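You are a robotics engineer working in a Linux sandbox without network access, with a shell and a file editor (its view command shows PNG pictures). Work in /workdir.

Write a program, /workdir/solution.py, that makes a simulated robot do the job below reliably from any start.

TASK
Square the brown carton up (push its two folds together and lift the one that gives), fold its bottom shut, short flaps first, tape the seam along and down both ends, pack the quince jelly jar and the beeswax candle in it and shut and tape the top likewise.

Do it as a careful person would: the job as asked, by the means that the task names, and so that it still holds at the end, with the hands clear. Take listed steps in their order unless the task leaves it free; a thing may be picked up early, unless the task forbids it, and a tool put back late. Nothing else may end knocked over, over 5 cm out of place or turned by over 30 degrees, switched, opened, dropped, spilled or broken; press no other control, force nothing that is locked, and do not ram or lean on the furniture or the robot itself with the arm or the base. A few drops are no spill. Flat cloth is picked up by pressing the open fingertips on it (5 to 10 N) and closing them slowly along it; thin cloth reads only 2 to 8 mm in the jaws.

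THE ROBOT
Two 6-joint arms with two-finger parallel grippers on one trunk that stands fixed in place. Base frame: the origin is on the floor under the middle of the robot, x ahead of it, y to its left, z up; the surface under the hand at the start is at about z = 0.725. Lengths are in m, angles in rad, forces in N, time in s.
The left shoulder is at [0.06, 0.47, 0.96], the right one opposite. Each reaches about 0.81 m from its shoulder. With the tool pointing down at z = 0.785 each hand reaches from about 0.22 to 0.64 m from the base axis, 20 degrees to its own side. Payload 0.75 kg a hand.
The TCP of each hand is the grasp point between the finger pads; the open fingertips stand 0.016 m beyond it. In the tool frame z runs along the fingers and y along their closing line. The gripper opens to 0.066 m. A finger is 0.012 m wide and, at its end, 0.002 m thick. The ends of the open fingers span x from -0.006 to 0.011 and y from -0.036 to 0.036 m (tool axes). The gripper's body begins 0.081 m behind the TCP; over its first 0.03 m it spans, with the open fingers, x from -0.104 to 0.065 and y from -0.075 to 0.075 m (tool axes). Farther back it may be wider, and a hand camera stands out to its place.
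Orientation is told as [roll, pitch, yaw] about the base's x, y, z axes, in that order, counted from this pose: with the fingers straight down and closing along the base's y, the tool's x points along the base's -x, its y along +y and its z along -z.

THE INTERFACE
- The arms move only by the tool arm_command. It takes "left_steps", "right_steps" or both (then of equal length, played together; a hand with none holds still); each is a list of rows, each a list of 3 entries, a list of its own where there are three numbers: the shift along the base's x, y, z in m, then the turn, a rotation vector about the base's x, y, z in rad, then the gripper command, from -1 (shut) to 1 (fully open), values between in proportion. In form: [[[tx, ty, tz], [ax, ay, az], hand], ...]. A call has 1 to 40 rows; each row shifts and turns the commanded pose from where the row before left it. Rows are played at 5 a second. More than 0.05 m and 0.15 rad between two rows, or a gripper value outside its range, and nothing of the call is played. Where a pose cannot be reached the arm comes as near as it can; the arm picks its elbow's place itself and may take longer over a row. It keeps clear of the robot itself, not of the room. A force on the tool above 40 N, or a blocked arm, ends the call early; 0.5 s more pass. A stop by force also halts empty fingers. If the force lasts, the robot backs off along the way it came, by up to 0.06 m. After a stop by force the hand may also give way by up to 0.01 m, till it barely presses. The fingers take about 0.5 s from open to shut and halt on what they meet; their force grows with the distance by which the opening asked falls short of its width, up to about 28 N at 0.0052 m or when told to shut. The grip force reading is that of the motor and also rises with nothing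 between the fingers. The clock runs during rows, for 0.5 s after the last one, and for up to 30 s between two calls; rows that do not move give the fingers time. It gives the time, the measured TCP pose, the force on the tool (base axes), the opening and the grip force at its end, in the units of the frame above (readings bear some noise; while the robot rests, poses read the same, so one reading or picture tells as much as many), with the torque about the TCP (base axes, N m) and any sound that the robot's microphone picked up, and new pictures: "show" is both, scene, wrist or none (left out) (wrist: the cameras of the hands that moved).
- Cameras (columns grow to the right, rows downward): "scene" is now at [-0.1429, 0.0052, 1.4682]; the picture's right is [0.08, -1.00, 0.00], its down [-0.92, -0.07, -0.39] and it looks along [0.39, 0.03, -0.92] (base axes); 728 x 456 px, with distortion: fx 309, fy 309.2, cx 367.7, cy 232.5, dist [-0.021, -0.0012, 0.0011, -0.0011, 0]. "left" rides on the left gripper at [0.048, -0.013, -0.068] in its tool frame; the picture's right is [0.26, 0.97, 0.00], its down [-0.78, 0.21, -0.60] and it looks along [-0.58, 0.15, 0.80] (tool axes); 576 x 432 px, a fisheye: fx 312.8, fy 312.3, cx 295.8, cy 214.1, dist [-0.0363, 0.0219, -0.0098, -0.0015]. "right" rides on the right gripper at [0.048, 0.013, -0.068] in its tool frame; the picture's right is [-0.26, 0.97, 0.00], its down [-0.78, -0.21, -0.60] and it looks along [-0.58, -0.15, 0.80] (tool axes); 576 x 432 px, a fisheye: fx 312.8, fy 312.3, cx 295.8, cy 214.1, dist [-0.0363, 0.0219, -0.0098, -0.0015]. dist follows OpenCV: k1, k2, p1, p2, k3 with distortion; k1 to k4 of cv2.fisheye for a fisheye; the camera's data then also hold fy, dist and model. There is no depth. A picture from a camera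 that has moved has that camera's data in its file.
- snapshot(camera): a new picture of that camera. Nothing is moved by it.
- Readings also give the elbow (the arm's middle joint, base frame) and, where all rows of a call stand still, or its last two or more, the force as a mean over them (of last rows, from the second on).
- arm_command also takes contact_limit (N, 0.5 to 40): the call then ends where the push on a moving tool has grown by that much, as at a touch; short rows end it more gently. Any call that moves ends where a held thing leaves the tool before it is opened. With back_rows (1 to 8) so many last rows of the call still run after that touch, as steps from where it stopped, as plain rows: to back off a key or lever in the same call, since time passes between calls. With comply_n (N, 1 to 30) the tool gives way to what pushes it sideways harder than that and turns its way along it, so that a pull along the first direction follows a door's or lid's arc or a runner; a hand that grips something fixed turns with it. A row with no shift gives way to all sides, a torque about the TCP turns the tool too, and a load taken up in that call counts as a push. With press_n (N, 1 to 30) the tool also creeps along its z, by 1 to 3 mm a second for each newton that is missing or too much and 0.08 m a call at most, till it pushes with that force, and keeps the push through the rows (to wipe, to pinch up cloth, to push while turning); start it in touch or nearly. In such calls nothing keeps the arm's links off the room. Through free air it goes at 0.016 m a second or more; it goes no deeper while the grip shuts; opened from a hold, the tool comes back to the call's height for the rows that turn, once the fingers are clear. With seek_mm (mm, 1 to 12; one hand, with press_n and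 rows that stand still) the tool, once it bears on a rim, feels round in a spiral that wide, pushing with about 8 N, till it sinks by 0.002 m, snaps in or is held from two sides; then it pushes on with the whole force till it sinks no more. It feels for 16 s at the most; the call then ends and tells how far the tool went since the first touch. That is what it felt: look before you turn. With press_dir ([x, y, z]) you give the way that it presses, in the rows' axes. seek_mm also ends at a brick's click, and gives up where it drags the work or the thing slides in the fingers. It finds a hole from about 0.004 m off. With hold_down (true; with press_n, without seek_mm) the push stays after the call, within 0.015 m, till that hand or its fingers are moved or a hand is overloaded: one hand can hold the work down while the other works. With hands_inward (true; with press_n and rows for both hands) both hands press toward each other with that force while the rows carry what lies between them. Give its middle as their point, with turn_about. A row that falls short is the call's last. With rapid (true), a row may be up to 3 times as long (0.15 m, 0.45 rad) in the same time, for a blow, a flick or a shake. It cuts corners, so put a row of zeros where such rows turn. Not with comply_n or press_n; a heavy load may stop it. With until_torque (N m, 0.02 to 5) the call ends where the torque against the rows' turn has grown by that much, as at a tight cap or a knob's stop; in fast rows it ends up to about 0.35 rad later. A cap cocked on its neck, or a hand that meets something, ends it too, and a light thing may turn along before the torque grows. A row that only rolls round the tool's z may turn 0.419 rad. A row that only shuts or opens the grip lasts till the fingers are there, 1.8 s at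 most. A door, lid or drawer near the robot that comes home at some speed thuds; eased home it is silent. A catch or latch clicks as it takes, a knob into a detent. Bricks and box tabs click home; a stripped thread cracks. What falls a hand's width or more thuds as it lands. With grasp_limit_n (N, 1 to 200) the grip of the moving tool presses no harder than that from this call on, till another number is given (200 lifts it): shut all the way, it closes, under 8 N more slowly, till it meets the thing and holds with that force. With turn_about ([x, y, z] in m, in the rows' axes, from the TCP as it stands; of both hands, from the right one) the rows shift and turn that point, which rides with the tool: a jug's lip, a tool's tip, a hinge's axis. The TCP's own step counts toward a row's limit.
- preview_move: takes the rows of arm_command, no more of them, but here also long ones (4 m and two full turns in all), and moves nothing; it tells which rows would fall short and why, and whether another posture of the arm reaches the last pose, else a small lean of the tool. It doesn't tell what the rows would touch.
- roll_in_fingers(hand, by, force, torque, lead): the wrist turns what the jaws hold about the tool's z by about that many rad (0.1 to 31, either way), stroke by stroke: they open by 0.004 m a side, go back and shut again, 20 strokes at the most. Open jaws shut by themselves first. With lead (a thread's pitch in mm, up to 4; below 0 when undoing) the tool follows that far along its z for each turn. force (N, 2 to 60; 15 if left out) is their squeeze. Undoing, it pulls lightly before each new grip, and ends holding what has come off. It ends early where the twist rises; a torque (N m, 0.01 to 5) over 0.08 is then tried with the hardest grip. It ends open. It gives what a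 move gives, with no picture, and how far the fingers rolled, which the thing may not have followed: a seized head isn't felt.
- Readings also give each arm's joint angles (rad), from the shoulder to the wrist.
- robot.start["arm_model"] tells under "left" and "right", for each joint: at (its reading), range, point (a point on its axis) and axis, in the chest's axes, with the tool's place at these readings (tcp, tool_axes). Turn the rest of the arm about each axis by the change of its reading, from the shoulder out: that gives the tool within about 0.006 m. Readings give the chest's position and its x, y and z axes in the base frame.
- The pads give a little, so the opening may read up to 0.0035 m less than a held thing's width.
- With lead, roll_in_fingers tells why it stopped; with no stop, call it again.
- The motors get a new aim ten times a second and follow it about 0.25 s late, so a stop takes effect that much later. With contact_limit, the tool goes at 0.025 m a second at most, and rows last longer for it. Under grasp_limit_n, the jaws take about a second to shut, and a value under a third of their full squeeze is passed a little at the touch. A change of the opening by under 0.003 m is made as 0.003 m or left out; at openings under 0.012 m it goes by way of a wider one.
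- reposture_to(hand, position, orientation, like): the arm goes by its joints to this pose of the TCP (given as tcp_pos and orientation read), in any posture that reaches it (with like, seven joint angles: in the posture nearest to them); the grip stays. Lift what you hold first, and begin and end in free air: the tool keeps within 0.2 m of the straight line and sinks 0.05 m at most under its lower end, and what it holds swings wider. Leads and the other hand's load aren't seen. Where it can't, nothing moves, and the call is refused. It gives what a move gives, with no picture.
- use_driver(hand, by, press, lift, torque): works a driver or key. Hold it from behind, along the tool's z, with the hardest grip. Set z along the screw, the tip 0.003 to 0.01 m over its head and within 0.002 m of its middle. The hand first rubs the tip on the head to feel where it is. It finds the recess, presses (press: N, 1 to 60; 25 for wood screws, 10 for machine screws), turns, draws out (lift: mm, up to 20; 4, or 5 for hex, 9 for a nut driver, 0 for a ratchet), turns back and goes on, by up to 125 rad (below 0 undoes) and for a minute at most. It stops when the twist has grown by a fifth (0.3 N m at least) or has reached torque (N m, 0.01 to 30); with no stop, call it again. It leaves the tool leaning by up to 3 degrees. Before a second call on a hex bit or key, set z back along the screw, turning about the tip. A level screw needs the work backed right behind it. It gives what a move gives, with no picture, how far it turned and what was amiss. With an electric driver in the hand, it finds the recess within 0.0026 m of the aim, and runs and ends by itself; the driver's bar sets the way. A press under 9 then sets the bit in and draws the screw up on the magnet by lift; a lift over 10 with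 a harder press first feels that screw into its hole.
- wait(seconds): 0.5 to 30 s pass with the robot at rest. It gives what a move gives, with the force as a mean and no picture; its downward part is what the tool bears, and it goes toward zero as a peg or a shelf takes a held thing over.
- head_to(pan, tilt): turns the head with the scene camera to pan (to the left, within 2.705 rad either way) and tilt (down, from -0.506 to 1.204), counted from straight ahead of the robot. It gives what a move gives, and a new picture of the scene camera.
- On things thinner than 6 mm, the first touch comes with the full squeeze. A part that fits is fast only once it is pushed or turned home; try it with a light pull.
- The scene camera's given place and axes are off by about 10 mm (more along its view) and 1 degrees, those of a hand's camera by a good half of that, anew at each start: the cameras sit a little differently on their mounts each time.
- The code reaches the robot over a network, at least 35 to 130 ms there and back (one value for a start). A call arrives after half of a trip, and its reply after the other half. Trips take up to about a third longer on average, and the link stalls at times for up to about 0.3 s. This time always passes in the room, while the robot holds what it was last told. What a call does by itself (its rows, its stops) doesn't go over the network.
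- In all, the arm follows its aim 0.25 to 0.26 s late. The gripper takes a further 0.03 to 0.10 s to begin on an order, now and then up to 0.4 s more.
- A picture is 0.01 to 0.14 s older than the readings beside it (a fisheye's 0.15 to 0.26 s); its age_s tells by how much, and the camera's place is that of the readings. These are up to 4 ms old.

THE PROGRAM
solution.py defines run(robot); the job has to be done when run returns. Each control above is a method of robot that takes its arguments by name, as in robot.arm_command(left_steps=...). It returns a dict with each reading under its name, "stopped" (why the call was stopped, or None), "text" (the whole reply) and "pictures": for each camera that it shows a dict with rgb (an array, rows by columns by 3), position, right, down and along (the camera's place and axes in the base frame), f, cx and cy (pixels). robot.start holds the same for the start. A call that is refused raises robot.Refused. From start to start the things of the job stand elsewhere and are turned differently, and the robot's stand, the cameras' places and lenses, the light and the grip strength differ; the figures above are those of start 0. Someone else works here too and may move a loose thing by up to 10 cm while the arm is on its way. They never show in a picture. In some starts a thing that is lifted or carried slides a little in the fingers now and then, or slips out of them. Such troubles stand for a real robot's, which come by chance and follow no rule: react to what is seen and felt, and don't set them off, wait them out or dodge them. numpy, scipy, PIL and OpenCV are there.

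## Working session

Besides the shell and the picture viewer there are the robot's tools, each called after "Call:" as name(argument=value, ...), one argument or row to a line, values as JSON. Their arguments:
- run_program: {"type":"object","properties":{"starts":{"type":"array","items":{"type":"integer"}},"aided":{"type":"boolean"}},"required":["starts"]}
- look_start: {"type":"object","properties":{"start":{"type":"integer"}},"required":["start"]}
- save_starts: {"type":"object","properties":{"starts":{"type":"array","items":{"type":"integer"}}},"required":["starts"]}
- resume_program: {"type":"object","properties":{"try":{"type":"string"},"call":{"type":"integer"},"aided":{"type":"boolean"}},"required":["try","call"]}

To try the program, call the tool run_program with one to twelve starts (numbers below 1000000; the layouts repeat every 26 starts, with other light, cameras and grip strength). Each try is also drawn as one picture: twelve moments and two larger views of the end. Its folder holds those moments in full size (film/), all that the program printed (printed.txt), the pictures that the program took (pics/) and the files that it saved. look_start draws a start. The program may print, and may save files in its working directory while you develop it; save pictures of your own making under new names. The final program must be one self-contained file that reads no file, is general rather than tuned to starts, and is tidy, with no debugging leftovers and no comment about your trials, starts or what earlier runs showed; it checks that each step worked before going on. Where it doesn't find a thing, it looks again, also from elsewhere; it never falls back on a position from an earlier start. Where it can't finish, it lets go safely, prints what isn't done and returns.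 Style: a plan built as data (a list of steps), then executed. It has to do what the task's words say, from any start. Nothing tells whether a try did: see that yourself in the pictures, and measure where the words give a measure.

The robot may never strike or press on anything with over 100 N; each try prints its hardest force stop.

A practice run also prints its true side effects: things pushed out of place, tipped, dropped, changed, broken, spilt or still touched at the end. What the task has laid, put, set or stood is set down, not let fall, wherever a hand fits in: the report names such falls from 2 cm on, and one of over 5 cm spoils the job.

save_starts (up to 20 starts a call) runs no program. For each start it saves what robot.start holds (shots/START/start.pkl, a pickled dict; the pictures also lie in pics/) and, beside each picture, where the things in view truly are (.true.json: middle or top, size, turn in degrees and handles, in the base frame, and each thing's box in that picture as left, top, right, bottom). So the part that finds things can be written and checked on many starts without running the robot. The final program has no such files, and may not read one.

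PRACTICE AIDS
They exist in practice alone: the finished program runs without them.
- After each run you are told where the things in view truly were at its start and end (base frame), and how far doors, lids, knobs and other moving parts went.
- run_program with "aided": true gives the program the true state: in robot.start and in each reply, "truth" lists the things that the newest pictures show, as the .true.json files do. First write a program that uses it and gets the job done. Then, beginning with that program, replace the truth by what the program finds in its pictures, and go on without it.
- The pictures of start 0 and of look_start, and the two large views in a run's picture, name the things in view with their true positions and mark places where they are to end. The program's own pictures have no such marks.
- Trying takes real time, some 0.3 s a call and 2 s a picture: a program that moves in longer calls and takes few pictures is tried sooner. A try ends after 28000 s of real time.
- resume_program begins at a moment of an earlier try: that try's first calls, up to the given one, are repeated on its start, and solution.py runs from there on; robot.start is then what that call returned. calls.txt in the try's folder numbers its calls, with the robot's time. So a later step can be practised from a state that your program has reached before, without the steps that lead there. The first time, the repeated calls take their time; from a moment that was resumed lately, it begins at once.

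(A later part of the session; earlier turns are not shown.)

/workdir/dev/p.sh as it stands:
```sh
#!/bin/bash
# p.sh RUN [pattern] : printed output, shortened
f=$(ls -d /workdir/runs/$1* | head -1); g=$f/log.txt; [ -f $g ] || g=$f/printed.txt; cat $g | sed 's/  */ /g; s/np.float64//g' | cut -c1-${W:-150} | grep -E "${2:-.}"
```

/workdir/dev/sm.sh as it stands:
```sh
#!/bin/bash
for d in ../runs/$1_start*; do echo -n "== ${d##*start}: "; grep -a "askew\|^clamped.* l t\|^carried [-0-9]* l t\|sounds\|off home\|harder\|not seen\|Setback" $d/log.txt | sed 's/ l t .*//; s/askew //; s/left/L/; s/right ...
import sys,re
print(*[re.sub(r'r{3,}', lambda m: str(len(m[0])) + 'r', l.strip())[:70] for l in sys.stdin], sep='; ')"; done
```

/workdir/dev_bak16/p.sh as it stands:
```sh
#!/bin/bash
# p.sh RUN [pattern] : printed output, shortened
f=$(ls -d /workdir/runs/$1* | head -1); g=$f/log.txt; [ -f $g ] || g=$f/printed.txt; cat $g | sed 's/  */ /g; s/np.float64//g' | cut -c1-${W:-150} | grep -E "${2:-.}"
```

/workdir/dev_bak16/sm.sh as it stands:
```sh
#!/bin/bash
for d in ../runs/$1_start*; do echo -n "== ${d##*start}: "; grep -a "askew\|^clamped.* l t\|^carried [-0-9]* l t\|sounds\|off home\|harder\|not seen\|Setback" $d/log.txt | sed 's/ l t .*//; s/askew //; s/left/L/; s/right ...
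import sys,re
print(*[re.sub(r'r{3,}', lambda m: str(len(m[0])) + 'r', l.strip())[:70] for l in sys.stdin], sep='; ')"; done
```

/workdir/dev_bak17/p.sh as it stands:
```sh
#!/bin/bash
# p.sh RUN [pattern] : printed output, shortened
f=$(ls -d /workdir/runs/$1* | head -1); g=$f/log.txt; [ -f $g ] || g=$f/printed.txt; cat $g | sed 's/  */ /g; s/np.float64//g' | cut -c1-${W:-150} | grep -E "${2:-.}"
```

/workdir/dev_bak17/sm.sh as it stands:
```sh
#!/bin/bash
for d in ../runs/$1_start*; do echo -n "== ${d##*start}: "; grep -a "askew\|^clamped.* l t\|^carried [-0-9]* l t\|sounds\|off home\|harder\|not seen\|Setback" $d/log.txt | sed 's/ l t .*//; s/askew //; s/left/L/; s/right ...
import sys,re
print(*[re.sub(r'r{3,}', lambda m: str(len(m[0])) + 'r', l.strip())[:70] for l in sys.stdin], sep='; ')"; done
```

Call:
run_program(
  starts=[32,39,27,28,30,31,33,35,38,41],
  aided=true,
)

```text
start 32: the program ran to its end; ended at 1367 s after 790 calls; force stops 0; side effects: none; picture: runs/105_start32/film.png
truly, at the start (base frame, m): brown carton middle [0.403, 0.039, 0.727], turned -118.0 degrees; quince jelly jar middle [0.442, 0.322, 0.763], turned -76.0 degrees; brown carton inside top [0.363, 0.06, 0.793], turned -118.0 degrees; beeswax candle middle [0.354, 0.301, 0.76], turned 14.0 degrees; brown carton back wall middle [0.343, -0.076, 0.735], turned to 178.0 degrees (shut 90.0, open 0.0); brown carton back bottom flap middle [0.268, -0.037, 0.735], turned to 0.0 degrees (shut 90.0, open 0.0); gift tray middle [0.398, 0.311, 0.732], turned -76.0 degrees; brown carton left wall middle [0.419, 0.071, 0.733], turned to 2.0 degrees (shut 90.0, open 0.0); brown carton front bottom flap middle [0.329, 0.078, 0.727], turned to 0.0 degrees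 (shut 90.0, open 0.0); brown carton left bottom flap middle [0.348, 0.108, 0.733], turned to 0.0 degrees (shut 90.0, open 0.0); brown carton back top flap middle [0.417, -0.115, 0.735], turned to 0.0 degrees (shut 90.0, open 0.0); brown carton front top flap middle [0.477, 0.0, 0.727], turned to 0.0 degrees (shut 90.0, open 0.0); brown carton left top flap middle [0.49, 0.033, 0.733], turned to 0.0 degrees (shut 90.0, open 0.0); green tape gun middle [0.375, -0.339, 0.754], turned 4.0 degrees; carton leaflet middle [0.758, 0.024, 0.858], turned -91.0 degrees
truly, at the end (base frame, m): brown carton middle [0.465, 0.013, 0.777], turned -37.0 degrees; quince jelly jar middle [0.443, -0.02, 0.762], turned -26.0 degrees; brown carton inside top [0.426, -0.041, 0.733], turned -37.0 degrees; beeswax candle middle [0.408, -0.063, 0.759], turned 70.0 degrees; green tape gun middle [0.376, -0.339, 0.754], turned 2.0 degrees; gift tray middle [0.398, 0.311, 0.732], turned -76.0 degrees; brown carton back wall middle [0.391, -0.099, 0.777], turned to 93.0 degrees (shut 90.0, open 0.0); brown carton back top flap middle [0.411, -0.072, 0.828], turned to 90.6 degrees (shut 90.0, open 0.0); brown carton right top flap middle [0.483, -0.086, 0.817], turned to 103.3 degrees (shut 90.0, open 0.0); brown carton right wall middle [0.51, -0.104, 0.777], turned to 87.0 degrees (shut 90.0, open 0.0); brown carton right bottom flap middle [0.483, -0.086, 0.737], turned to 100.6 degrees (shut 90.0, open 0.0); brown carton back bottom flap middle [0.411, -0.072, 0.727], turned to 90.3 degrees (shut 90.0, open 0.0); brown carton front top flap middle [0.446, -0.014, 0.828], turned to 90.8 degrees (shut 90.0, open 0.0); brown carton left top flap middle [0.373, 0.0, 0.816], turned to 103.7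 degrees (shut 90.0, open 0.0)
truly, parts that move: brown carton back wall turns from 90 (shut) to 0 (open) degrees: 178 at the start, 56.7 to 178 on the way, 93 at the end; brown carton back bottom flap turns from 90 (shut) to 0 (open) degrees: 0 at the start, 0 to 91.2 on the way, 90.3 at the end; brown carton left wall turns from 90 (shut) to 0 (open) degrees: 2 at the start, 2 to 123.3 on the way, 87 at the end; brown carton front bottom flap turns from 90 (shut) to 0 (open) degrees: 0 at the start, 0 to 91.2 on the way, 90.2 at the end; brown carton left bottom flap turns from 90 (shut) to 0 (open) degrees: 0 at the start, -0.8 to 172 on the way, 100.5 at the end; brown carton back top flap turns from 90 (shut) to 0 (open) degrees: 0 at the start, -2.3 to 90.8 on the way, 90.6 at the end; brown carton front top flap turns from 90 (shut) to 0 (open) degrees: 0 at the start, -9.6 to 90.8 on the way, 90.8 at the end; brown carton left top flap turns from 90 (shut) to 0 (open) degrees: 0 at the start, -0.3 to 172 on the way, 103.7 at the end
>> try 0.0015 0.007 2.0
>> try 0.001 0.006 70.0
Setback (take the tape gun): stopped in row 9 (right hand): the held thing left the tool; the commanded pose is now the measured one
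Setback (put the tape gun back): stopped in row 8 (right hand): the held thing left the tool; the commanded pose is now the measured one
Done.

start 39: the program ran to its end; ended at 1072 s after 625 calls; force stops 0; side effects: none; picture: runs/105_start39/film.png
truly, at the start (base frame, m): brown carton middle [0.392, 0.045, 0.727], turned -80.0 degrees; quince jelly jar middle [0.444, 0.289, 0.763], turned -99.0 degrees; brown carton inside top [0.349, 0.037, 0.793], turned -80.0 degrees; beeswax candle middle [0.355, 0.303, 0.76], turned -9.0 degrees; brown carton front bottom flap middle [0.31, 0.03, 0.727], turned to 0.0 degrees (shut 90.0, open 0.0); brown carton left bottom flap middle [0.308, 0.065, 0.733], turned to 0.0 degrees (shut 90.0, open 0.0); brown carton back bottom flap middle [0.333, -0.098, 0.735], turned to 0.0 degrees (shut 90.0, open 0.0); brown carton left wall middle [0.386, 0.079, 0.733], turned to 2.0 degrees (shut 90.0, open 0.0); brown carton back wall middle [0.415, -0.083, 0.735], turned to 178.0 degrees (shut 90.0, open 0.0); gift tray middle [0.4, 0.296, 0.732], turned -99.0 degrees; brown carton left top flap middle [0.465, 0.093, 0.733], turned to 0.0 degrees (shut 90.0, open 0.0); brown carton front top flap middle [0.475, 0.059, 0.727], turned to 0.0 degrees (shut 90.0, open 0.0); brown carton back top flap middle [0.498, -0.068, 0.735], turned to 0.0 degrees (shut 90.0, open 0.0); green tape gun middle [0.381, -0.356, 0.754], turned -5.0 degrees; carton leaflet middle [0.696, 0.099, 0.858], turned -90.0 degrees
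truly, at the end (base frame, m): brown carton middle [0.457, -0.006, 0.777], turned -39.0 degrees; quince jelly jar middle [0.436, -0.04, 0.762], turned -46.0 degrees; beeswax candle middle [0.407, -0.085, 0.759], turned 45.0 degrees; green tape gun middle [0.386, -0.369, 0.754], turned -8.0 degrees; gift tray middle [0.4, 0.296, 0.732], turned -99.0 degrees; brown carton back wall middle [0.379, -0.115, 0.777], turned to 93.0 degrees (shut 90.0, open 0.0); brown carton back top flap middle [0.399, -0.089, 0.828], turned to 90.6 degrees (shut 90.0, open 0.0); brown carton right top flap middle [0.471, -0.105, 0.817], turned to 103.3 degrees (shut 90.0, open 0.0); brown carton right wall middle [0.497, -0.124, 0.777], turned to 87.0 degrees (shut 90.0, open 0.0); brown carton right bottom flap middle [0.471, -0.105, 0.737], turned to 100.6 degrees (shut 90.0, open 0.0); brown carton back bottom flap middle [0.399, -0.089, 0.727], turned to 90.3 degrees (shut 90.0, open 0.0); brown carton front top flap middle [0.436, -0.032, 0.828], turned to 90.7 degrees (shut 90.0, open 0.0); brown carton left top flap middle [0.364, -0.016, 0.817], turned to 103.2 degrees (shut 90.0, open 0.0)
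truly, parts that move: brown carton front bottom flap turns from 90 (shut) to 0 (open) degrees: 0 at the start, 0 to 91.1 on the way, 90.2 at the end; brown carton left bottom flap turns from 90 (shut) to 0 (open) degrees: 0 at the start, -0.6 to 172 on the way, 100.8 at the end; brown carton back bottom flap turns from 90 (shut) to 0 (open) degrees: 0 at the start, 0 to 91.1 on the way, 90.3 at the end; brown carton left wall turns from 90 (shut) to 0 (open) degrees: 2 at the start, 2 to 120.7 on the way, 87 at the end; brown carton back wall turns from 90 (shut) to 0 (open) degrees: 178 at the start, 59.3 to 178 on the way, 93 at the end; brown carton left top flap turns from 90 (shut) to 0 (open) degrees: 0 at the start, -1 to 172 on the way, 103.2 at the end; brown carton front top flap turns from 90 (shut) to 0 (open) degrees: 0 at the start, -7.3 to 90.8 on the way, 90.7 at the end; brown carton back top flap turns from 90 (shut) to 0 (open) degrees: 0 at the start, -1.8 to 90.8 on the way, 90.6 at the end
>> try 0.0015 0.007 66.0
Done.

start 27: the program ran to its end; ended at 668 s after 403 calls; force stops 1, the hardest at 41 N; side effects: none; picture: runs/105_start27/film.png
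truly, at the start (base frame, m): brown carton middle [0.388, 0.061, 0.727], turned -83.0 degrees; quince jelly jar middle [0.427, 0.333, 0.763], turned -81.0 degrees; brown carton inside top [0.344, 0.055, 0.793], turned -83.0 degrees; beeswax candle middle [0.338, 0.319, 0.76], turned 9.0 degrees; brown carton front bottom flap middle [0.305, 0.05, 0.727], turned to 0.0 degrees (shut 90.0, open 0.0); brown carton back bottom flap middle [0.322, -0.079, 0.735], turned to 0.0 degrees (shut 90.0, open 0.0); brown carton left bottom flap middle [0.304, 0.085, 0.733], turned to 0.0 degrees (shut 90.0, open 0.0); brown carton back wall middle [0.405, -0.068, 0.735], turned to 178.0 degrees (shut 90.0, open 0.0); brown carton left wall middle [0.384, 0.096, 0.733], turned to 2.0 degrees (shut 90.0, open 0.0); gift tray middle [0.383, 0.326, 0.732], turned -81.0 degrees; brown carton front top flap middle [0.471, 0.072, 0.727], turned to 0.0 degrees (shut 90.0, open 0.0); brown carton back top flap middle [0.488, -0.057, 0.735], turned to 0.0 degrees (shut 90.0, open 0.0); brown carton left top flap middle [0.463, 0.106, 0.733], turned to 0.0 degrees (shut 90.0, open 0.0); green tape gun middle [0.35, -0.374, 0.754], turned 2.0 degrees
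truly, at the end (base frame, m): brown carton middle [0.369, -0.086, 0.841], turned -37.0 degrees; quince jelly jar middle [0.427, 0.333, 0.763], turned -81.0 degrees; brown carton inside top [0.409, -0.033, 0.886], turned -37.0 degrees; beeswax candle middle [0.338, 0.319, 0.76], turned 9.0 degrees; green tape gun middle [0.384, -0.229, 0.774], turned -36.0 degrees; gift tray middle [0.383, 0.326, 0.732], turned -81.0 degrees; brown carton front bottom flap middle [0.389, -0.06, 0.891], turned to 90.7 degrees (shut 90.0, open 0.0); brown carton right bottom flap middle [0.468, -0.075, 0.88], turned to 102.9 degrees (shut 90.0, open 0.0); brown carton right wall middle [0.493, -0.096, 0.841], turned to 87.2 degrees (shut 90.0, open 0.0); brown carton front top flap middle [0.365, -0.09, 0.757], turned to -10.7 degrees (shut 90.0, open 0.0); brown carton right top flap middle [0.493, -0.095, 0.761], turned to 0.2 degrees (shut 90.0, open 0.0); brown carton left wall middle [0.33, 0.027, 0.841], turned to 87.2 degrees (shut 90.0, open 0.0); brown carton back bottom flap middle [0.434, -0.01, 0.892], turned to 90.1 degrees (shut 90.0, open 0.0); brown carton left bottom flap middle [0.355, 0.006, 0.88], turned to 103.4 degrees (shut 90.0, open 0.0); brown carton back wall middle [0.454, 0.017, 0.841], turned to 92.8 degrees (shut 90.0, open 0.0)
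truly, parts that move: brown carton front bottom flap turns from 90 (shut) to 0 (open) degrees: 0 at the start, -1.5 to 91 on the way, 90.7 at the end; brown carton back bottom flap turns from 90 (shut) to 0 (open) degrees: 0 at the start, -1.5 to 90.9 on the way, 90.1 at the end; brown carton left bottom flap turns from 90 (shut) to 0 (open) degrees: 0 at the start, -4.4 to 172 on the way, 103.4 at the end; brown carton back wall turns from 90 (shut) to 0 (open) degrees: 178 at the start, 57 to 178 on the way, 92.8 at the end; brown carton left wall turns from 90 (shut) to 0 (open) degrees: 2 at the start, 2 to 123 on the way, 87.2 at the end; brown carton front top flap turns from 90 (shut) to 0 (open) degrees: 0 at the start, -27.9 to 4.2 on the way, -10.7 at the end; brown carton back top flap turns from 90 (shut) to 0 (open) degrees: 0 at the start, -3.1 to 7.5 on the way, 0.2 at the end; brown carton left top flap turns from 90 (shut) to 0 (open) degrees: 0 at the start, -0.2 to 0 on the way, -0.2 at the end
>> try 0.0015 0.007 66.0
Setback (tape the far end of the bottom): the tape would not stick
Setback (have the tape gun ready): stopped in row 1 (right hand): the force on the tool passed its limit at 41 N (the readings are from after the stop); the com
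Setback (have the tape gun ready): the handle of the tape gun was missed
Setback (have the tape gun ready): the handle of the tape gun was missed
Setback (have the tape gun ready): the handle of the tape gun was missed
Setback (have the tape gun ready): the handle of the tape gun was missed
Not done: have the tape gun ready; keep the carton in reach; hold the bottom shut; take the tape gun; tape the far end of the bottom; tape the seam of the botto

start 28: the program ran to its end; ended at 1144 s after 667 calls; force stops 0; side effects: none; picture: runs/105_start28/film.png
truly, at the start (base frame, m): brown carton middle [0.407, 0.024, 0.727], turned -120.0 degrees; quince jelly jar middle [0.427, 0.318, 0.763], turned -79.0 degrees; brown carton inside top [0.368, 0.046, 0.793], turned -120.0 degrees; beeswax candle middle [0.339, 0.301, 0.76], turned 11.0 degrees; brown carton back wall middle [0.343, -0.089, 0.735], turned to 178.0 degrees (shut 90.0, open 0.0); brown carton back bottom flap middle [0.27, -0.047, 0.735], turned to 0.0 degrees (shut 90.0, open 0.0); brown carton front bottom flap middle [0.334, 0.066, 0.727], turned to 0.0 degrees (shut 90.0, open 0.0); brown carton left wall middle [0.425, 0.055, 0.733], turned to 2.0 degrees (shut 90.0, open 0.0); brown carton back top flap middle [0.416, -0.13, 0.735], turned to 0.0 degrees (shut 90.0, open 0.0); brown carton left bottom flap middle [0.355, 0.094, 0.733], turned to 0.0 degrees (shut 90.0, open 0.0); gift tray middle [0.383, 0.31, 0.732], turned -79.0 degrees; brown carton front top flap middle [0.48, -0.017, 0.727], turned to 0.0 degrees (shut 90.0, open 0.0); brown carton left top flap middle [0.494, 0.015, 0.733], turned to 0.0 degrees (shut 90.0, open 0.0); green tape gun middle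 [0.349, -0.37, 0.754], turned -12.0 degrees
truly, at the end (base frame, m): brown carton middle [0.463, 0.009, 0.777], turned -36.0 degrees; quince jelly jar middle [0.445, -0.013, 0.761], turned -25.0 degrees; brown carton inside top [0.424, -0.045, 0.733], turned -36.0 degrees; beeswax candle middle [0.406, -0.064, 0.759], turned 64.0 degrees; gift tray middle [0.383, 0.31, 0.732], turned -79.0 degrees; brown carton back wall middle [0.389, -0.102, 0.777], turned to 93.0 degrees (shut 90.0, open 0.0); brown carton back top flap middle [0.409, -0.076, 0.828], turned to 90.3 degrees (shut 90.0, open 0.0); brown carton right top flap middle [0.481, -0.089, 0.817], turned to 102.6 degrees (shut 90.0, open 0.0); brown carton right wall middle [0.508, -0.107, 0.777], turned to 87.0 degrees (shut 90.0, open 0.0); brown carton back bottom flap middle [0.409, -0.076, 0.727], turned to 90.1 degrees (shut 90.0, open 0.0); brown carton right bottom flap middle [0.481, -0.089, 0.736], turned to 99.9 degrees (shut 90.0, open 0.0); green tape gun middle [0.749, -0.353, 0.774], turned 173.0 degrees; brown carton front top flap middle [0.443, -0.018, 0.828], turned to 90.7 degrees (shut 90.0, open 0.0); brown carton left top flap middle [0.371, -0.004, 0.817], turned to 102.9 degrees (shut 90.0, open 0.0)
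truly, parts that move: brown carton back wall turns from 90 (shut) to 0 (open) degrees: 178 at the start, 54.8 to 178 on the way, 93 at the end; brown carton back bottom flap turns from 90 (shut) to 0 (open) degrees: 0 at the start, -1.5 to 91 on the way, 90.1 at the end; brown carton front bottom flap turns from 90 (shut) to 0 (open) degrees: 0 at the start, -1.5 to 91 on the way, 90 at the end; brown carton left wall turns from 90 (shut) to 0 (open) degrees: 2 at the start, 2 to 125.2 on the way, 87 at the end; brown carton back top flap turns from 90 (shut) to 0 (open) degrees: 0 at the start, -2.3 to 90.8 on the way, 90.3 at the end; brown carton left bottom flap turns from 90 (shut) to 0 (open) degrees: 0 at the start, -1.4 to 172 on the way, 99.8 at the end; brown carton front top flap turns from 90 (shut) to 0 (open) degrees: 0 at the start, -10.6 to 90.8 on the way, 90.7 at the end; brown carton left top flap turns from 90 (shut) to 0 (open) degrees: 0 at the start, -3.4 to 172 on the way, 102.9 at the end
>> try 0.0015 0.007 73.0
Setback (put the tape gun back): stopped in row 6 (right hand): the held thing left the tool; the commanded pose is now the measured one
Setback (put the tape gun back): out of reach
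Setback (put the tape gun back): out of reach
Setback (put the tape gun back): the tape gun is not to be seen
Setback (put the tape gun back): the tape gun is not to be seen
Not done: put the tape gun back; check the tape of the top

start 30: the program ran to its end; ended at 1155 s after 707 calls; force stops 0; side effects: none; picture: runs/105_start30/film.png
truly, at the start (base frame, m): brown carton middle [0.389, 0.033, 0.727], turned -124.0 degrees; quince jelly jar middle [0.434, 0.303, 0.763], turned -93.0 degrees; brown carton inside top [0.352, 0.058, 0.793], turned -124.0 degrees; beeswax candle middle [0.344, 0.308, 0.76], turned -3.0 degrees; brown carton back bottom flap middle [0.246, -0.027, 0.735], turned to 0.0 degrees (shut 90.0, open 0.0); brown carton back wall middle [0.315, -0.074, 0.735], turned to 178.0 degrees (shut 90.0, open 0.0); brown carton front bottom flap middle [0.32, 0.08, 0.727], turned to 0.0 degrees (shut 90.0, open 0.0); brown carton left bottom flap middle [0.343, 0.107, 0.733], turned to 0.0 degrees (shut 90.0, open 0.0); brown carton left wall middle [0.409, 0.062, 0.733], turned to 2.0 degrees (shut 90.0, open 0.0); brown carton back top flap middle [0.384, -0.122, 0.735], turned to 0.0 degrees (shut 90.0, open 0.0); brown carton front top flap middle [0.458, -0.015, 0.727], turned to 0.0 degrees (shut 90.0, open 0.0); brown carton left top flap middle [0.474, 0.017, 0.733], turned to 0.0 degrees (shut 90.0, open 0.0); gift tray middle [0.389, 0.306, 0.732], turned -93.0 degrees; green tape gun middle [0.381, -0.32, 0.754], turned 25.0 degrees
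truly, at the end (base frame, m): brown carton middle [0.465, 0.006, 0.777], turned -36.0 degrees; quince jelly jar middle [0.44, -0.022, 0.762], turned -39.0 degrees; beeswax candle middle [0.407, -0.067, 0.759], turned 51.0 degrees; green tape gun middle [0.382, -0.32, 0.754], turned 24.0 degrees; gift tray middle [0.389, 0.306, 0.732], turned -93.0 degrees; brown carton back wall middle [0.392, -0.107, 0.777], turned to 93.0 degrees (shut 90.0, open 0.0); brown carton back top flap middle [0.412, -0.08, 0.828], turned to 90.5 degrees (shut 90.0, open 0.0); brown carton right top flap middle [0.484, -0.092, 0.817], turned to 103.1 degrees (shut 90.0, open 0.0); brown carton right wall middle [0.511, -0.11, 0.777], turned to 87.0 degrees (shut 90.0, open 0.0); brown carton back bottom flap middle [0.412, -0.08, 0.727], turned to 90.4 degrees (shut 90.0, open 0.0); brown carton right bottom flap middle [0.484, -0.092, 0.737], turned to 100.7 degrees (shut 90.0, open 0.0); brown carton front top flap middle [0.446, -0.021, 0.828], turned to 90.7 degrees (shut 90.0, open 0.0); brown carton left top flap middle [0.373, -0.009, 0.817], turned to 102.9 degrees (shut 90.0, open 0.0)
truly, parts that move: brown carton back bottom flap turns from 90 (shut) to 0 (open) degrees: 0 at the start, -1.5 to 91.2 on the way, 90.4 at the end; brown carton back wall turns from 90 (shut) to 0 (open) degrees: 178 at the start, 56.7 to 178 on the way, 93 at the end; brown carton front bottom flap turns from 90 (shut) to 0 (open) degrees: 0 at the start, -1.5 to 91.2 on the way, 90.3 at the end; brown carton left bottom flap turns from 90 (shut) to 0 (open) degrees: 0 at the start, 0 to 172 on the way, 100.6 at the end; brown carton left wall turns from 90 (shut) to 0 (open) degrees: 2 at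 the start, 2 to 123.3 on the way, 87 at the end; brown carton back top flap turns from 90 (shut) to 0 (open) degrees: 0 at the start, -1.6 to 90.8 on the way, 90.5 at the end; brown carton front top flap turns from 90 (shut) to 0 (open) degrees: 0 at the start, -7.6 to 90.8 on the way, 90.7 at the end; brown carton left top flap turns from 90 (shut) to 0 (open) degrees: 0 at the start, -1.1 to 172 on the way, 102.9 at the end
>> try 0.0015 0.007 2.0
>> try 0.001 0.006 70.0
Done.

start 31: the program ran to its end; ended at 1155 s after 677 calls; force stops 0; side effects: none; picture: runs/105_start31/film.png
truly, at the start (base frame, m): brown carton middle [0.341, 0.059, 0.727], turned -75.0 degrees; quince jelly jar middle [0.444, 0.301, 0.763], turned -76.0 degrees; brown carton inside top [0.298, 0.047, 0.793], turned -75.0 degrees; beeswax candle middle [0.356, 0.28, 0.76], turned 14.0 degrees; brown carton front bottom flap middle [0.26, 0.037, 0.727], turned to 0.0 degrees (shut 90.0, open 0.0); brown carton left bottom flap middle [0.255, 0.072, 0.733], turned to 0.0 degrees (shut 90.0, open 0.0); brown carton back bottom flap middle [0.294, -0.088, 0.735], turned to 0.0 degrees (shut 90.0, open 0.0); brown carton left wall middle [0.332, 0.093, 0.733], turned to 2.0 degrees (shut 90.0, open 0.0); brown carton back wall middle [0.375, -0.066, 0.735], turned to 178.0 degrees (shut 90.0, open 0.0); brown carton front top flap middle [0.422, 0.081, 0.727], turned to 0.0 degrees (shut 90.0, open 0.0); brown carton left top flap middle [0.409, 0.114, 0.733], turned to 0.0 degrees (shut 90.0, open 0.0); brown carton back top flap middle [0.456, -0.045, 0.735], turned to 0.0 degrees (shut 90.0, open 0.0); gift tray middle [0.4, 0.29, 0.732], turned -76.0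 degrees; green tape gun middle [0.357, -0.372, 0.754], turned -1.0 degrees
truly, at the end (base frame, m): brown carton middle [0.457, -0.008, 0.777], turned -37.0 degrees; quince jelly jar middle [0.439, -0.041, 0.762], turned -23.0 degrees; beeswax candle middle [0.403, -0.088, 0.759], turned 65.0 degrees; green tape gun middle [0.357, -0.378, 0.754], turned -2.0 degrees; gift tray middle [0.4, 0.29, 0.732], turned -76.0 degrees; brown carton back wall middle [0.381, -0.118, 0.777], turned to 92.8 degrees (shut 90.0, open 0.0); brown carton back top flap middle [0.401, -0.091, 0.828], turned to 90.7 degrees (shut 90.0, open 0.0); brown carton right top flap middle [0.473, -0.106, 0.817], turned to 103.3 degrees (shut 90.0, open 0.0); brown carton right wall middle [0.5, -0.124, 0.777], turned to 87.2 degrees (shut 90.0, open 0.0); brown carton right bottom flap middle [0.473, -0.106, 0.736], turned to 100.1 degrees (shut 90.0, open 0.0); brown carton back bottom flap middle [0.401, -0.091, 0.727], turned to 90.4 degrees (shut 90.0, open 0.0); brown carton front top flap middle [0.437, -0.034, 0.827], turned to 91.0 degrees (shut 90.0, open 0.0); brown carton left top flap middle [0.363, -0.019, 0.813], turned to 109.3 degrees (shut 90.0, open 0.0)
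truly, parts that move: brown carton front bottom flap turns from 90 (shut) to 0 (open) degrees: 0 at the start, -1.5 to 91.2 on the way, 90.2 at the end; brown carton left bottom flap turns from 90 (shut) to 0 (open) degrees: 0 at the start, -3.4 to 172 on the way, 100.3 at the end; brown carton back bottom flap turns from 90 (shut) to 0 (open) degrees: 0 at the start, -1.5 to 91.2 on the way, 90.4 at the end; brown carton left wall turns from 90 (shut) to 0 (open) degrees: 2 at the start, 2 to 121.4 on the way, 87.2 at the end; brown carton back wall turns from 90 (shut) to 0 (open) degrees: 178 at the start, 58.6 to 178 on the way, 92.8 at the end; brown carton front top flap turns from 90 (shut) to 0 (open) degrees: 0 at the start, -6.4 to 91.1 on the way, 91 at the end; brown carton left top flap turns from 90 (shut) to 0 (open) degrees: 0 at the start, -1.8 to 172 on the way, 109.3 at the end; brown carton back top flap turns from 90 (shut) to 0 (open) degrees: 0 at the start, -1.4 to 90.8 on the way, 90.7 at the end
>> try 0.0015 0.007 67.0
Setback (hold the top shut): the carton seems to give way under the hand
Setback (put the tape gun back): stopped in row 10 (right hand): the held thing left the tool; the commanded pose is now the measured one
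Done.

start 33: the program ran to its end; ended at 1044 s after 629 calls; force stops 0; side effects: none; picture: runs/105_start33/film.png
truly, at the start (base frame, m): brown carton middle [0.4, 0.05, 0.727], turned -94.0 degrees; quince jelly jar middle [0.427, 0.293, 0.763], turned -106.0 degrees; brown carton inside top [0.355, 0.053, 0.793], turned -94.0 degrees; beeswax candle middle [0.341, 0.319, 0.76], turned -16.0 degrees; brown carton front bottom flap middle [0.316, 0.056, 0.727], turned to 0.0 degrees (shut 90.0, open 0.0); brown carton back bottom flap middle [0.307, -0.074, 0.735], turned to 0.0 degrees (shut 90.0, open 0.0); brown carton left bottom flap middle [0.322, 0.091, 0.733], turned to 0.0 degrees (shut 90.0, open 0.0); gift tray middle [0.384, 0.306, 0.732], turned -106.0 degrees; brown carton back wall middle [0.391, -0.079, 0.735], turned to 178.0 degrees (shut 90.0, open 0.0); brown carton left wall middle [0.402, 0.085, 0.733], turned to 2.0 degrees (shut 90.0, open 0.0); brown carton left top flap middle [0.482, 0.08, 0.733], turned to 0.0 degrees (shut 90.0, open 0.0); brown carton front top flap middle [0.483, 0.045, 0.727], turned to 0.0 degrees (shut 90.0, open 0.0); brown carton back top flap middle [0.475, -0.085, 0.735], turned to 0.0 degrees (shut 90.0, open 0.0)
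truly, at the end (base frame, m): brown carton middle [0.459, 0.002, 0.777], turned -36.0 degrees; quince jelly jar middle [0.44, -0.025, 0.762], turned -48.0 degrees; beeswax candle middle [0.407, -0.069, 0.759], turned 39.0 degrees; green tape gun middle [0.346, -0.388, 0.754], turned -2.0 degrees; gift tray middle [0.384, 0.306, 0.732], turned -106.0 degrees; brown carton back wall middle [0.385, -0.11, 0.777], turned to 93.0 degrees (shut 90.0, open 0.0); brown carton back top flap middle [0.405, -0.083, 0.828], turned to 90.6 degrees (shut 90.0, open 0.0); brown carton right top flap middle [0.477, -0.097, 0.817], turned to 103.1 degrees (shut 90.0, open 0.0); brown carton right wall middle [0.504, -0.114, 0.777], turned to 87.0 degrees (shut 90.0, open 0.0); brown carton right bottom flap middle [0.477, -0.096, 0.737], turned to 100.9 degrees (shut 90.0, open 0.0); brown carton back bottom flap middle [0.405, -0.083, 0.727], turned to 90.3 degrees (shut 90.0, open 0.0); brown carton front top flap middle [0.44, -0.025, 0.828], turned to 90.7 degrees (shut 90.0, open 0.0); brown carton left top flap middle [0.367, -0.012, 0.817], turned to 102.9 degrees (shut 90.0, open 0.0)
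truly, parts that move: brown carton front bottom flap turns from 90 (shut) to 0 (open) degrees: 0 at the start, -1.5 to 91 on the way, 90.1 at the end; brown carton back bottom flap turns from 90 (shut) to 0 (open) degrees: 0 at the start, -1.2 to 90.9 on the way, 90.3 at the end; brown carton left bottom flap turns from 90 (shut) to 0 (open) degrees: 0 at the start, 0 to 172 on the way, 100.9 at the end; brown carton back wall turns from 90 (shut) to 0 (open) degrees: 178 at the start, 57 to 178 on the way, 93 at the end; brown carton left wall turns from 90 (shut) to 0 (open) degrees: 2 at the start, 2 to 123 on the way, 87 at the end; brown carton left top flap turns from 90 (shut) to 0 (open) degrees: 0 at the start, 0 to 172 on the way, 102.9 at the end; brown carton front top flap turns from 90 (shut) to 0 (open) degrees: 0 at the start, -7.9 to 90.8 on the way, 90.7 at the end; brown carton back top flap turns from 90 (shut) to 0 (open) degrees: 0 at the start, -1.4 to 90.8 on the way, 90.6 at the end
>> try 0.0015 0.007 67.0
Done.

start 35: the program ran to its end; ended at 1044 s after 642 calls; force stops 0; side effects: none; picture: runs/105_start35/film.png
truly, at the start (base frame, m): brown carton middle [0.401, 0.061, 0.727], turned -56.0 degrees; quince jelly jar middle [0.434, 0.303, 0.763], turned -82.0 degrees; brown carton inside top [0.364, 0.037, 0.793], turned -56.0 degrees; beeswax candle middle [0.345, 0.29, 0.76], turned 8.0 degrees; gift tray middle [0.389, 0.296, 0.732], turned -82.0 degrees; brown carton back bottom flap middle [0.403, -0.093, 0.735], turned to 0.0 degrees (shut 90.0, open 0.0); brown carton front bottom flap middle [0.331, 0.015, 0.727], turned to 0.0 degrees (shut 90.0, open 0.0); brown carton left bottom flap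 middle [0.315, 0.046, 0.733], turned to 0.0 degrees (shut 90.0, open 0.0); brown carton back wall middle [0.473, -0.047, 0.735], turned to 178.0 degrees (shut 90.0, open 0.0); brown carton left wall middle [0.381, 0.091, 0.733], turned to 2.0 degrees (shut 90.0, open 0.0); brown carton left top flap middle [0.448, 0.135, 0.733], turned to 0.0 degrees (shut 90.0, open 0.0); brown carton back top flap middle [0.543, 0.0, 0.735], turned to 0.0 degrees (shut 90.0, open 0.0); brown carton front top flap middle [0.47, 0.108, 0.727], turned to 0.0 degrees (shut 90.0, open 0.0); green tape gun middle [0.384, -0.358, 0.754], turned -14.0 degrees; carton leaflet middle [0.767, 0.092, 0.858], turned -77.0 degrees
truly, at the end (base frame, m): brown carton middle [0.46, 0.001, 0.777], turned -37.0 degrees; quince jelly jar middle [0.437, -0.02, 0.762], turned -27.0 degrees; beeswax candle middle [0.405, -0.065, 0.759], turned 62.0 degrees; green tape gun middle [0.381, -0.367, 0.754], turned -17.0 degrees; gift tray middle [0.389, 0.297, 0.732], turned -82.0 degrees; brown carton back wall middle [0.385, -0.11, 0.777], turned to 93.0 degrees (shut 90.0, open 0.0); brown carton back top flap middle [0.405, -0.083, 0.828], turned to 90.7 degrees (shut 90.0, open 0.0); brown carton right top flap middle [0.478, -0.097, 0.816], turned to 103.7 degrees (shut 90.0, open 0.0); brown carton right wall middle [0.504, -0.115, 0.777], turned to 87.0 degrees (shut 90.0, open 0.0); brown carton right bottom flap middle [0.477, -0.097, 0.737], turned to 100.8 degrees (shut 90.0, open 0.0); brown carton back bottom flap middle [0.405, -0.083, 0.727], turned to 90.0 degrees (shut 90.0, open 0.0); brown carton front top flap middle [0.44, -0.025, 0.828], turned to 90.7 degrees (shut 90.0, open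 0.0); brown carton left top flap middle [0.368, -0.011, 0.817], turned to 103.2 degrees (shut 90.0, open 0.0)
truly, parts that move: brown carton back bottom flap turns from 90 (shut) to 0 (open) degrees: 0 at the start, -1.5 to 91 on the way, 90 at the end; brown carton front bottom flap turns from 90 (shut) to 0 (open) degrees: 0 at the start, -1.5 to 91.1 on the way, 90.1 at the end; brown carton left bottom flap turns from 90 (shut) to 0 (open) degrees: 0 at the start, -1.9 to 172 on the way, 100.7 at the end; brown carton back wall turns from 90 (shut) to 0 (open) degrees: 178 at the start, 55.8 to 178 on the way, 93 at the end; brown carton left wall turns from 90 (shut) to 0 (open) degrees: 2 at the start, 2 to 124.2 on the way, 87 at the end; brown carton left top flap turns from 90 (shut) to 0 (open) degrees: 0 at the start, -3.5 to 172 on the way, 103.2 at the end; brown carton back top flap turns from 90 (shut) to 0 (open) degrees: 0 at the start, -0.2 to 90.8 on the way, 90.7 at the end; brown carton front top flap turns from 90 (shut) to 0 (open) degrees: 0 at the start, -9.2 to 90.8 on the way, 90.7 at the end
>> try 0.0015 0.007 68.0
Done.

start 38: the program ran to its end; ended at 1049 s after 622 calls; force stops 0; side effects: none; picture: runs/105_start38/film.png
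truly, at the start (base frame, m): brown carton middle [0.407, 0.033, 0.727], turned -97.0 degrees; quince jelly jar middle [0.436, 0.315, 0.763], turned -101.0 degrees; brown carton inside top [0.363, 0.039, 0.793], turned -97.0 degrees; beeswax candle middle [0.348, 0.332, 0.76], turned -11.0 degrees; brown carton back bottom flap middle [0.308, -0.085, 0.735], turned to 0.0 degrees (shut 90.0, open 0.0); gift tray middle [0.392, 0.323, 0.732], turned -101.0 degrees; brown carton back wall middle [0.391, -0.096, 0.735], turned to 178.0 degrees (shut 90.0, open 0.0); brown carton front bottom flap middle [0.324, 0.044, 0.727], turned to 0.0 degrees (shut 90.0, open 0.0); brown carton left bottom flap middle [0.333, 0.078, 0.733], turned to 0.0 degrees (shut 90.0, open 0.0); brown carton left wall middle [0.412, 0.068, 0.733], turned to 2.0 degrees (shut 90.0, open 0.0); brown carton back top flap middle [0.474, -0.107, 0.735], turned to 0.0 degrees (shut 90.0, open 0.0); brown carton front top flap middle [0.49, 0.022, 0.727], turned to 0.0 degrees (shut 90.0, open 0.0); brown carton left top flap middle [0.491, 0.058, 0.733], turned to 0.0 degrees (shut 90.0, open 0.0); green tape gun middle [0.342, -0.318, 0.754], turned 1.0 degrees
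truly, at the end (base frame, m): brown carton middle [0.463, 0.006, 0.777], turned -38.0 degrees; quince jelly jar middle [0.443, -0.023, 0.762], turned -51.0 degrees; brown carton inside top [0.422, -0.046, 0.733], turned -38.0 degrees; beeswax candle middle [0.409, -0.068, 0.759], turned 44.0 degrees; green tape gun middle [0.343, -0.324, 0.754], turned 0.0 degrees; gift tray middle [0.392, 0.323, 0.732], turned -101.0 degrees; brown carton back wall middle [0.386, -0.102, 0.777], turned to 93.0 degrees (shut 90.0, open 0.0); brown carton back top flap middle [0.406, -0.076, 0.828], turned to 90.7 degrees (shut 90.0, open 0.0); brown carton right top flap middle [0.478, -0.092, 0.816], turned to 103.3 degrees (shut 90.0, open 0.0); brown carton right wall middle [0.504, -0.111, 0.777], turned to 87.0 degrees (shut 90.0, open 0.0); brown carton right bottom flap middle [0.478, -0.092, 0.737], turned to 100.5 degrees (shut 90.0, open 0.0); brown carton back bottom flap middle [0.406, -0.076, 0.727], turned to 90.2 degrees (shut 90.0, open 0.0); brown carton front top flap middle [0.443, -0.02, 0.828], turned to 90.8 degrees (shut 90.0, open 0.0); brown carton left top flap middle [0.371, -0.004, 0.817], turned to 103.3 degrees (shut 90.0, open 0.0)
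truly, parts that move: brown carton back bottom flap turns from 90 (shut) to 0 (open) degrees: 0 at the start, -0.1 to 91 on the way, 90.2 at the end; brown carton back wall turns from 90 (shut) to 0 (open) degrees: 178 at the start, 56.1 to 178 on the way, 93 at the end; brown carton front bottom flap turns from 90 (shut) to 0 (open) degrees: 0 at the start, -0.3 to 91 on the way, 90.1 at the end; brown carton left bottom flap turns from 90 (shut) to 0 (open) degrees: 0 at the start, 0 to 172 on the way, 100.4 at the end; brown carton left wall turns from 90 (shut) to 0 (open) degrees: 2 at the start, 2 to 123.9 on the way, 87 at the end; brown carton back top flap turns from 90 (shut) to 0 (open) degrees: 0 at the start, -1.7 to 90.8 on the way, 90.7 at the end; brown carton front top flap turns from 90 (shut) to 0 (open) degrees: 0 at the start, -10.1 to 90.8 on the way, 90.8 at the end; brown carton left top flap turns from 90 (shut) to 0 (open) degrees: 0 at the start, -1.1 to 172 on the way, 103.3 at the end
>> try 0.0015 0.007 71.0
Done.

start 41: the program ran to its end; ended at 1715 s after 1081 calls; force stops 0; side effects: none; picture: runs/105_start41/film.png
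truly, at the start (base frame, m): brown carton middle [0.408, 0.034, 0.727], turned -114.0 degrees; quince jelly jar middle [0.443, 0.326, 0.763], turned -83.0 degrees; brown carton inside top [0.367, 0.052, 0.793], turned -114.0 degrees; beeswax candle middle [0.354, 0.314, 0.76], turned 7.0 degrees; brown carton back wall middle [0.355, -0.085, 0.735], turned to 178.0 degrees (shut 90.0, open 0.0); brown carton back bottom flap middle [0.278, -0.051, 0.735], turned to 0.0 degrees (shut 90.0, open 0.0); gift tray middle [0.399, 0.32, 0.732], turned -83.0 degrees; brown carton front bottom flap middle [0.331, 0.068, 0.727], turned to 0.0 degrees (shut 90.0, open 0.0); brown carton back top flap middle [0.432, -0.119, 0.735], turned to 0.0 degrees (shut 90.0, open 0.0); brown carton left wall middle [0.422, 0.066, 0.733], turned to 2.0 degrees (shut 90.0, open 0.0); brown carton left bottom flap middle [0.349, 0.099, 0.733], turned to 0.0 degrees (shut 90.0, open 0.0); brown carton front top flap middle [0.484, 0.0, 0.727], turned to 0.0 degrees (shut 90.0, open 0.0); brown carton left top flap middle [0.495, 0.033, 0.733], turned to 0.0 degrees (shut 90.0, open 0.0); green tape gun middle [0.352, -0.321, 0.754], turned -24.0 degrees
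truly, at the end (base frame, m): brown carton middle [0.453, -0.004, 0.777], turned -35.0 degrees; quince jelly jar middle [0.435, -0.029, 0.761], turned -29.0 degrees; beeswax candle middle [0.401, -0.077, 0.759], turned 65.0 degrees; green tape gun middle [0.356, -0.331, 0.754], turned -23.0 degrees; gift tray middle [0.399, 0.32, 0.732], turned -83.0 degrees; brown carton back wall middle [0.382, -0.118, 0.777], turned to 93.0 degrees (shut 90.0, open 0.0); brown carton back top flap middle [0.401, -0.09, 0.828], turned to 90.6 degrees (shut 90.0, open 0.0); brown carton right top flap middle [0.474, -0.102, 0.817], turned to 103.0 degrees (shut 90.0, open 0.0); brown carton right wall middle [0.501, -0.119, 0.777], turned to 87.0 degrees (shut 90.0, open 0.0); brown carton back bottom flap middle [0.401, -0.09, 0.727], turned to 90.0 degrees (shut 90.0, open 0.0); brown carton right bottom flap middle [0.473, -0.102, 0.737], turned to 100.4 degrees (shut 90.0, open 0.0); brown carton front top flap middle [0.434, -0.032, 0.828], turned to 90.8 degrees (shut 90.0, open 0.0); brown carton left top flap middle [0.361, -0.02, 0.816], turned to 103.4 degrees (shut 90.0, open 0.0)
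truly, parts that move: brown carton back wall turns from 90 (shut) to 0 (open) degrees: 178 at the start, 55.9 to 178 on the way, 93 at the end; brown carton back bottom flap turns from 90 (shut) to 0 (open) degrees: 0 at the start, -0.9 to 90.9 on the way, 90 at the end; brown carton front bottom flap turns from 90 (shut) to 0 (open) degrees: 0 at the start, -1.5 to 90.9 on the way, 90 at the end; brown carton back top flap turns from 90 (shut) to 0 (open) degrees: 0 at the start, -1.3 to 90.9 on the way, 90.6 at the end; brown carton left wall turns from 90 (shut) to 0 (open) degrees: 2 at the start, 2 to 124.1 on the way, 87 at the end; brown carton left bottom flap turns from 90 (shut) to 0 (open) degrees: 0 at the start, -3.8 to 172 on the way, 100.5 at the end; brown carton front top flap turns from 90 (shut) to 0 (open) degrees: 0 at the start, -9.6 to 90.8 on the way, 90.8 at the end; brown carton left top flap turns from 90 (shut) to 0 (open) degrees: 0 at the start, -4.2 to 172 on the way, 103.4 at the end
>> try 0.0015 0.007 70.0
Setback (tape the near end of the bottom): stopped in row 6 (right hand): the arm was blocked; the commanded pose is now the measured one
Setback (tape the far end of the bottom): the tape would not stick
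Setback (have the tape gun ready): the handle of the tape gun was missed
Setback (fold the long top flaps): a long flap has sprung back too far
Done.
```

```bash
cd /workdir/dev; ./sm.sh 105 | cut -c1-230; W=150 ./p.sh 105_start27 | awk '/STEP 11/,/STEP 8/' | grep -v "^press" | head -70
```

```text
== 27: L -0.7; R 1.2; R 1.1; h11; h13; h9; h11; h13; Setback (tape the far end of the bottom): the tape would not stick; g 155 mm; Setback (have the tape gun ready): stopped in row 1 (R hand): the forc; g 155 mm; Setback (have the
== 28: L 2.8; L 2.9; R 2.6; R 2.8; h9; sounds 21rs; g 3 mm; clamped 3; clamped 1; sounds 21rsrsrs20rsrs; Setback (put the tape gun back): stopped in row 6 (R hand): the held t; g 334 mm; Setback (put the tape gun back): out of rea
== 30: L 2.6; L 2.7; R -0.5; sounds 21rs; g 33 mm; g 2 mm; clamped 3; clamped 3; sounds 21rsrs17rsrs; g 31 mm; g 2 mm
== 31: L 4.0; L 4.1; R 0.2; sounds 21rs; g 15 mm; clamped 0; clamped 0; Setback (hold the top shut): the carton seems to give way under the ha; sounds 21rsrs17rsrs; Setback (put the tape gun back): stopped in row 10 (R hand): the 
== 32: L 2.5; L 2.6; R -1.5; R -1.4; Setback (take the tape gun): stopped in row 9 (R hand): the held thing; g 249 mm; g 249 mm; g 44 mm; g 3 mm; sounds t22rs; g 3 mm; clamped 2; clamped 3; sounds t22rsrsrs18rsrs; Setback (put the
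== 33: L 0.8; R 0.1; sounds 23rs; g 12 mm; clamped 2; clamped 2; sounds 23rsrs17rsrs; g 10 mm
== 35: L 2.5; L 2.6; R -1.2; R -1.2; sounds 21rs; g 12 mm; clamped 2; clamped -0; sounds 21rsrsrs17rsrs; g 10 mm
== 38: L 0.5; R -0.6; sounds 21rs; g 15 mm; clamped 2; clamped 2; sounds 21rsrs19rs; g 6 mm
== 39: L -1.3; L -1.2; R 3.2; R 3.2; sounds 19rs; g 9 mm; clamped 2; clamped 29; sounds 19rsrsrs20rsrs; g 14 mm
== 41: L -2.4; L -2.6; R 0.2; Setback (tape the near end of the bottom): stopped in row 6 (R hand): ; g 4 mm; Setback (tape the far end of the bottom): the tape would not stick; g 249 mm; Setback (have the tape gun ready): the han
==== STEP 11 take_gun t 287.9
 seen gun plate [ 0.367 -0.378 0.754] yaw 3 q 3.30 err [ 2. -0. 0.] 1 tilt 0
 gun stayed? 0 mm q 3.22
grip r t 309.2 p [ 0.295 -0.393 0.747] e [ 2. -0. 0.] [-0. -0. 0.] F [-0.4, 0.8, 0.8] op 0.0219
 held q 2.75 change [4. 1. 9.] [-3. -1. 0.] err [-0. 1. 3.][-1. -1. 1.]
==== STEP 12 tape_far_end t 323.4
 held q 3.01 change [1. 3. 1.] [0. 0. 1.] err [1. 2. 1.][ 2. -0. 1.]
 held q 2.95 change [ 1. 1. -0.] [-1. 0. 0.] err [2. 4. 2.][-1. 0. 2.]
 held q 3.28 change [ 2. 7. -8.] [2. 2. 2.] err [3. 4. 1.][-0. -0. 1.]
rolled -106 2 -3 F 4.6 -6 op 0.023 rrr
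 held q 2.74 change [-1. -7. -5.] [ 1. 3. -3.] err [-4. -2. 2.][-1. 0. 0.]
 held q 2.50 change [1. 0. 3.] [-1. -1. -0.] err [-3. -1. 4.][ 0. -0. 0.]
rolled -63 17 -6 F 6.8 -5 op 0.0232 rrrrsr
 held q 2.42 change [ 9. 1. -14.] [-2. 5. 1.] err [-21. -12. 9.][-2. 1. 1.]
 held q 2.68 change [ 2. 5. -1.] [2. 0. 1.] err [-18. -8. 9.][-0. 1. 2.]
harder 11
harder 13
rolled -72 22 -14 F 4.7 -4 op 0.0217 rrrrsrs
 held q 2.33 change [12. 3. -8.] [-1. 2. 1.] err [-31. -14. 15.][-2. 2. 4.]
 held q 2.71 change [3. 3. 1.] [ 0. -1. 1.] err [-29. -12. 15.][-0. 2. 4.]
rolled -68 11 -15 F 3.8 -4 op 0.0217 rrrrsrsr
 held q 2.30 change [ 9. 0. -10.] [1. 2. 1.] err [-44. -22. 17.][-0. 3. 5.]
 held q 2.60 change [ 3. -2. 1.] [-1. -0. -1.] err [-40. -26. 17.][1. 3. 4.]
harder 9
harder 11
harder 13
rolled -65 22 -17 F -0.8 -4 op 0.0217 rrrrsrsrs
 held q 2.16 change [10. 12. 0.] [-3. 1. 3.] err [-53. -25. 28.][-4. 3. 7.]
 held q 2.40 change [ 3. -5. 6.] [-0. -1. -2.] err [-48. -33. 34.][-5. 2. 5.]
rolled -69 -3 -19 F -1.0 -4 op 0.0217 rrrrsrsrs
 held q 1.95 change [ 7. 2. -9.] [1. 1. 2.] err [-66. -40. 35.][-3. 3. 7.]
 held q 2.40 change [ 1. -7. 1.] [-1. -0. -3.] err [-62. -50. 34.][-2. 2. 4.]
rolled -42 29 -14 F -1.5 -4 op 0.0217 rrrrsrsrs
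Setback (tape the far end of the bottom): the tape would not stick
 at t 474.4 tape_far_end:1682 lay:1672
 TRUE wall 87 b[108 ? 91 90] t[0 ? 2 -0] ton [0.351, -0.108, 0.841] y-37.0 t90
 held q 1.16 change [ 21. -2. -27.] [8. 1. 5.] err [-85. -40. 52.][ 6. 4. 10.]
 STOP stopped in row 10 (right hand): the arm was blocked; the commanded pose is now the measured one
 held q 1.37 change [ 15. -3. -21.] [ 7. -1. 4.] err [-75. -37. 50.][ 2. 4. 11.]
 STOP stopped in row 13 (right hand): the arm was blocked; the commanded pose is now the measured one
 STOP stopped in row 2 (right hand): the force on the tool changed by as much as was asked; the commanded pose now l
 seen carton inverted [ 0.396 -0.057] yaw -37 angle 88 [103. 91. 91.] q 1.97 err [2. 0. 0. 1.]
 TRUE wall 87 b[104 ? 91 90] t[? ? 2 ?] ton [0.352, -0.108, 0.841] y-37.0 t90
==== STEP 8 restore_gun t 523.8
```

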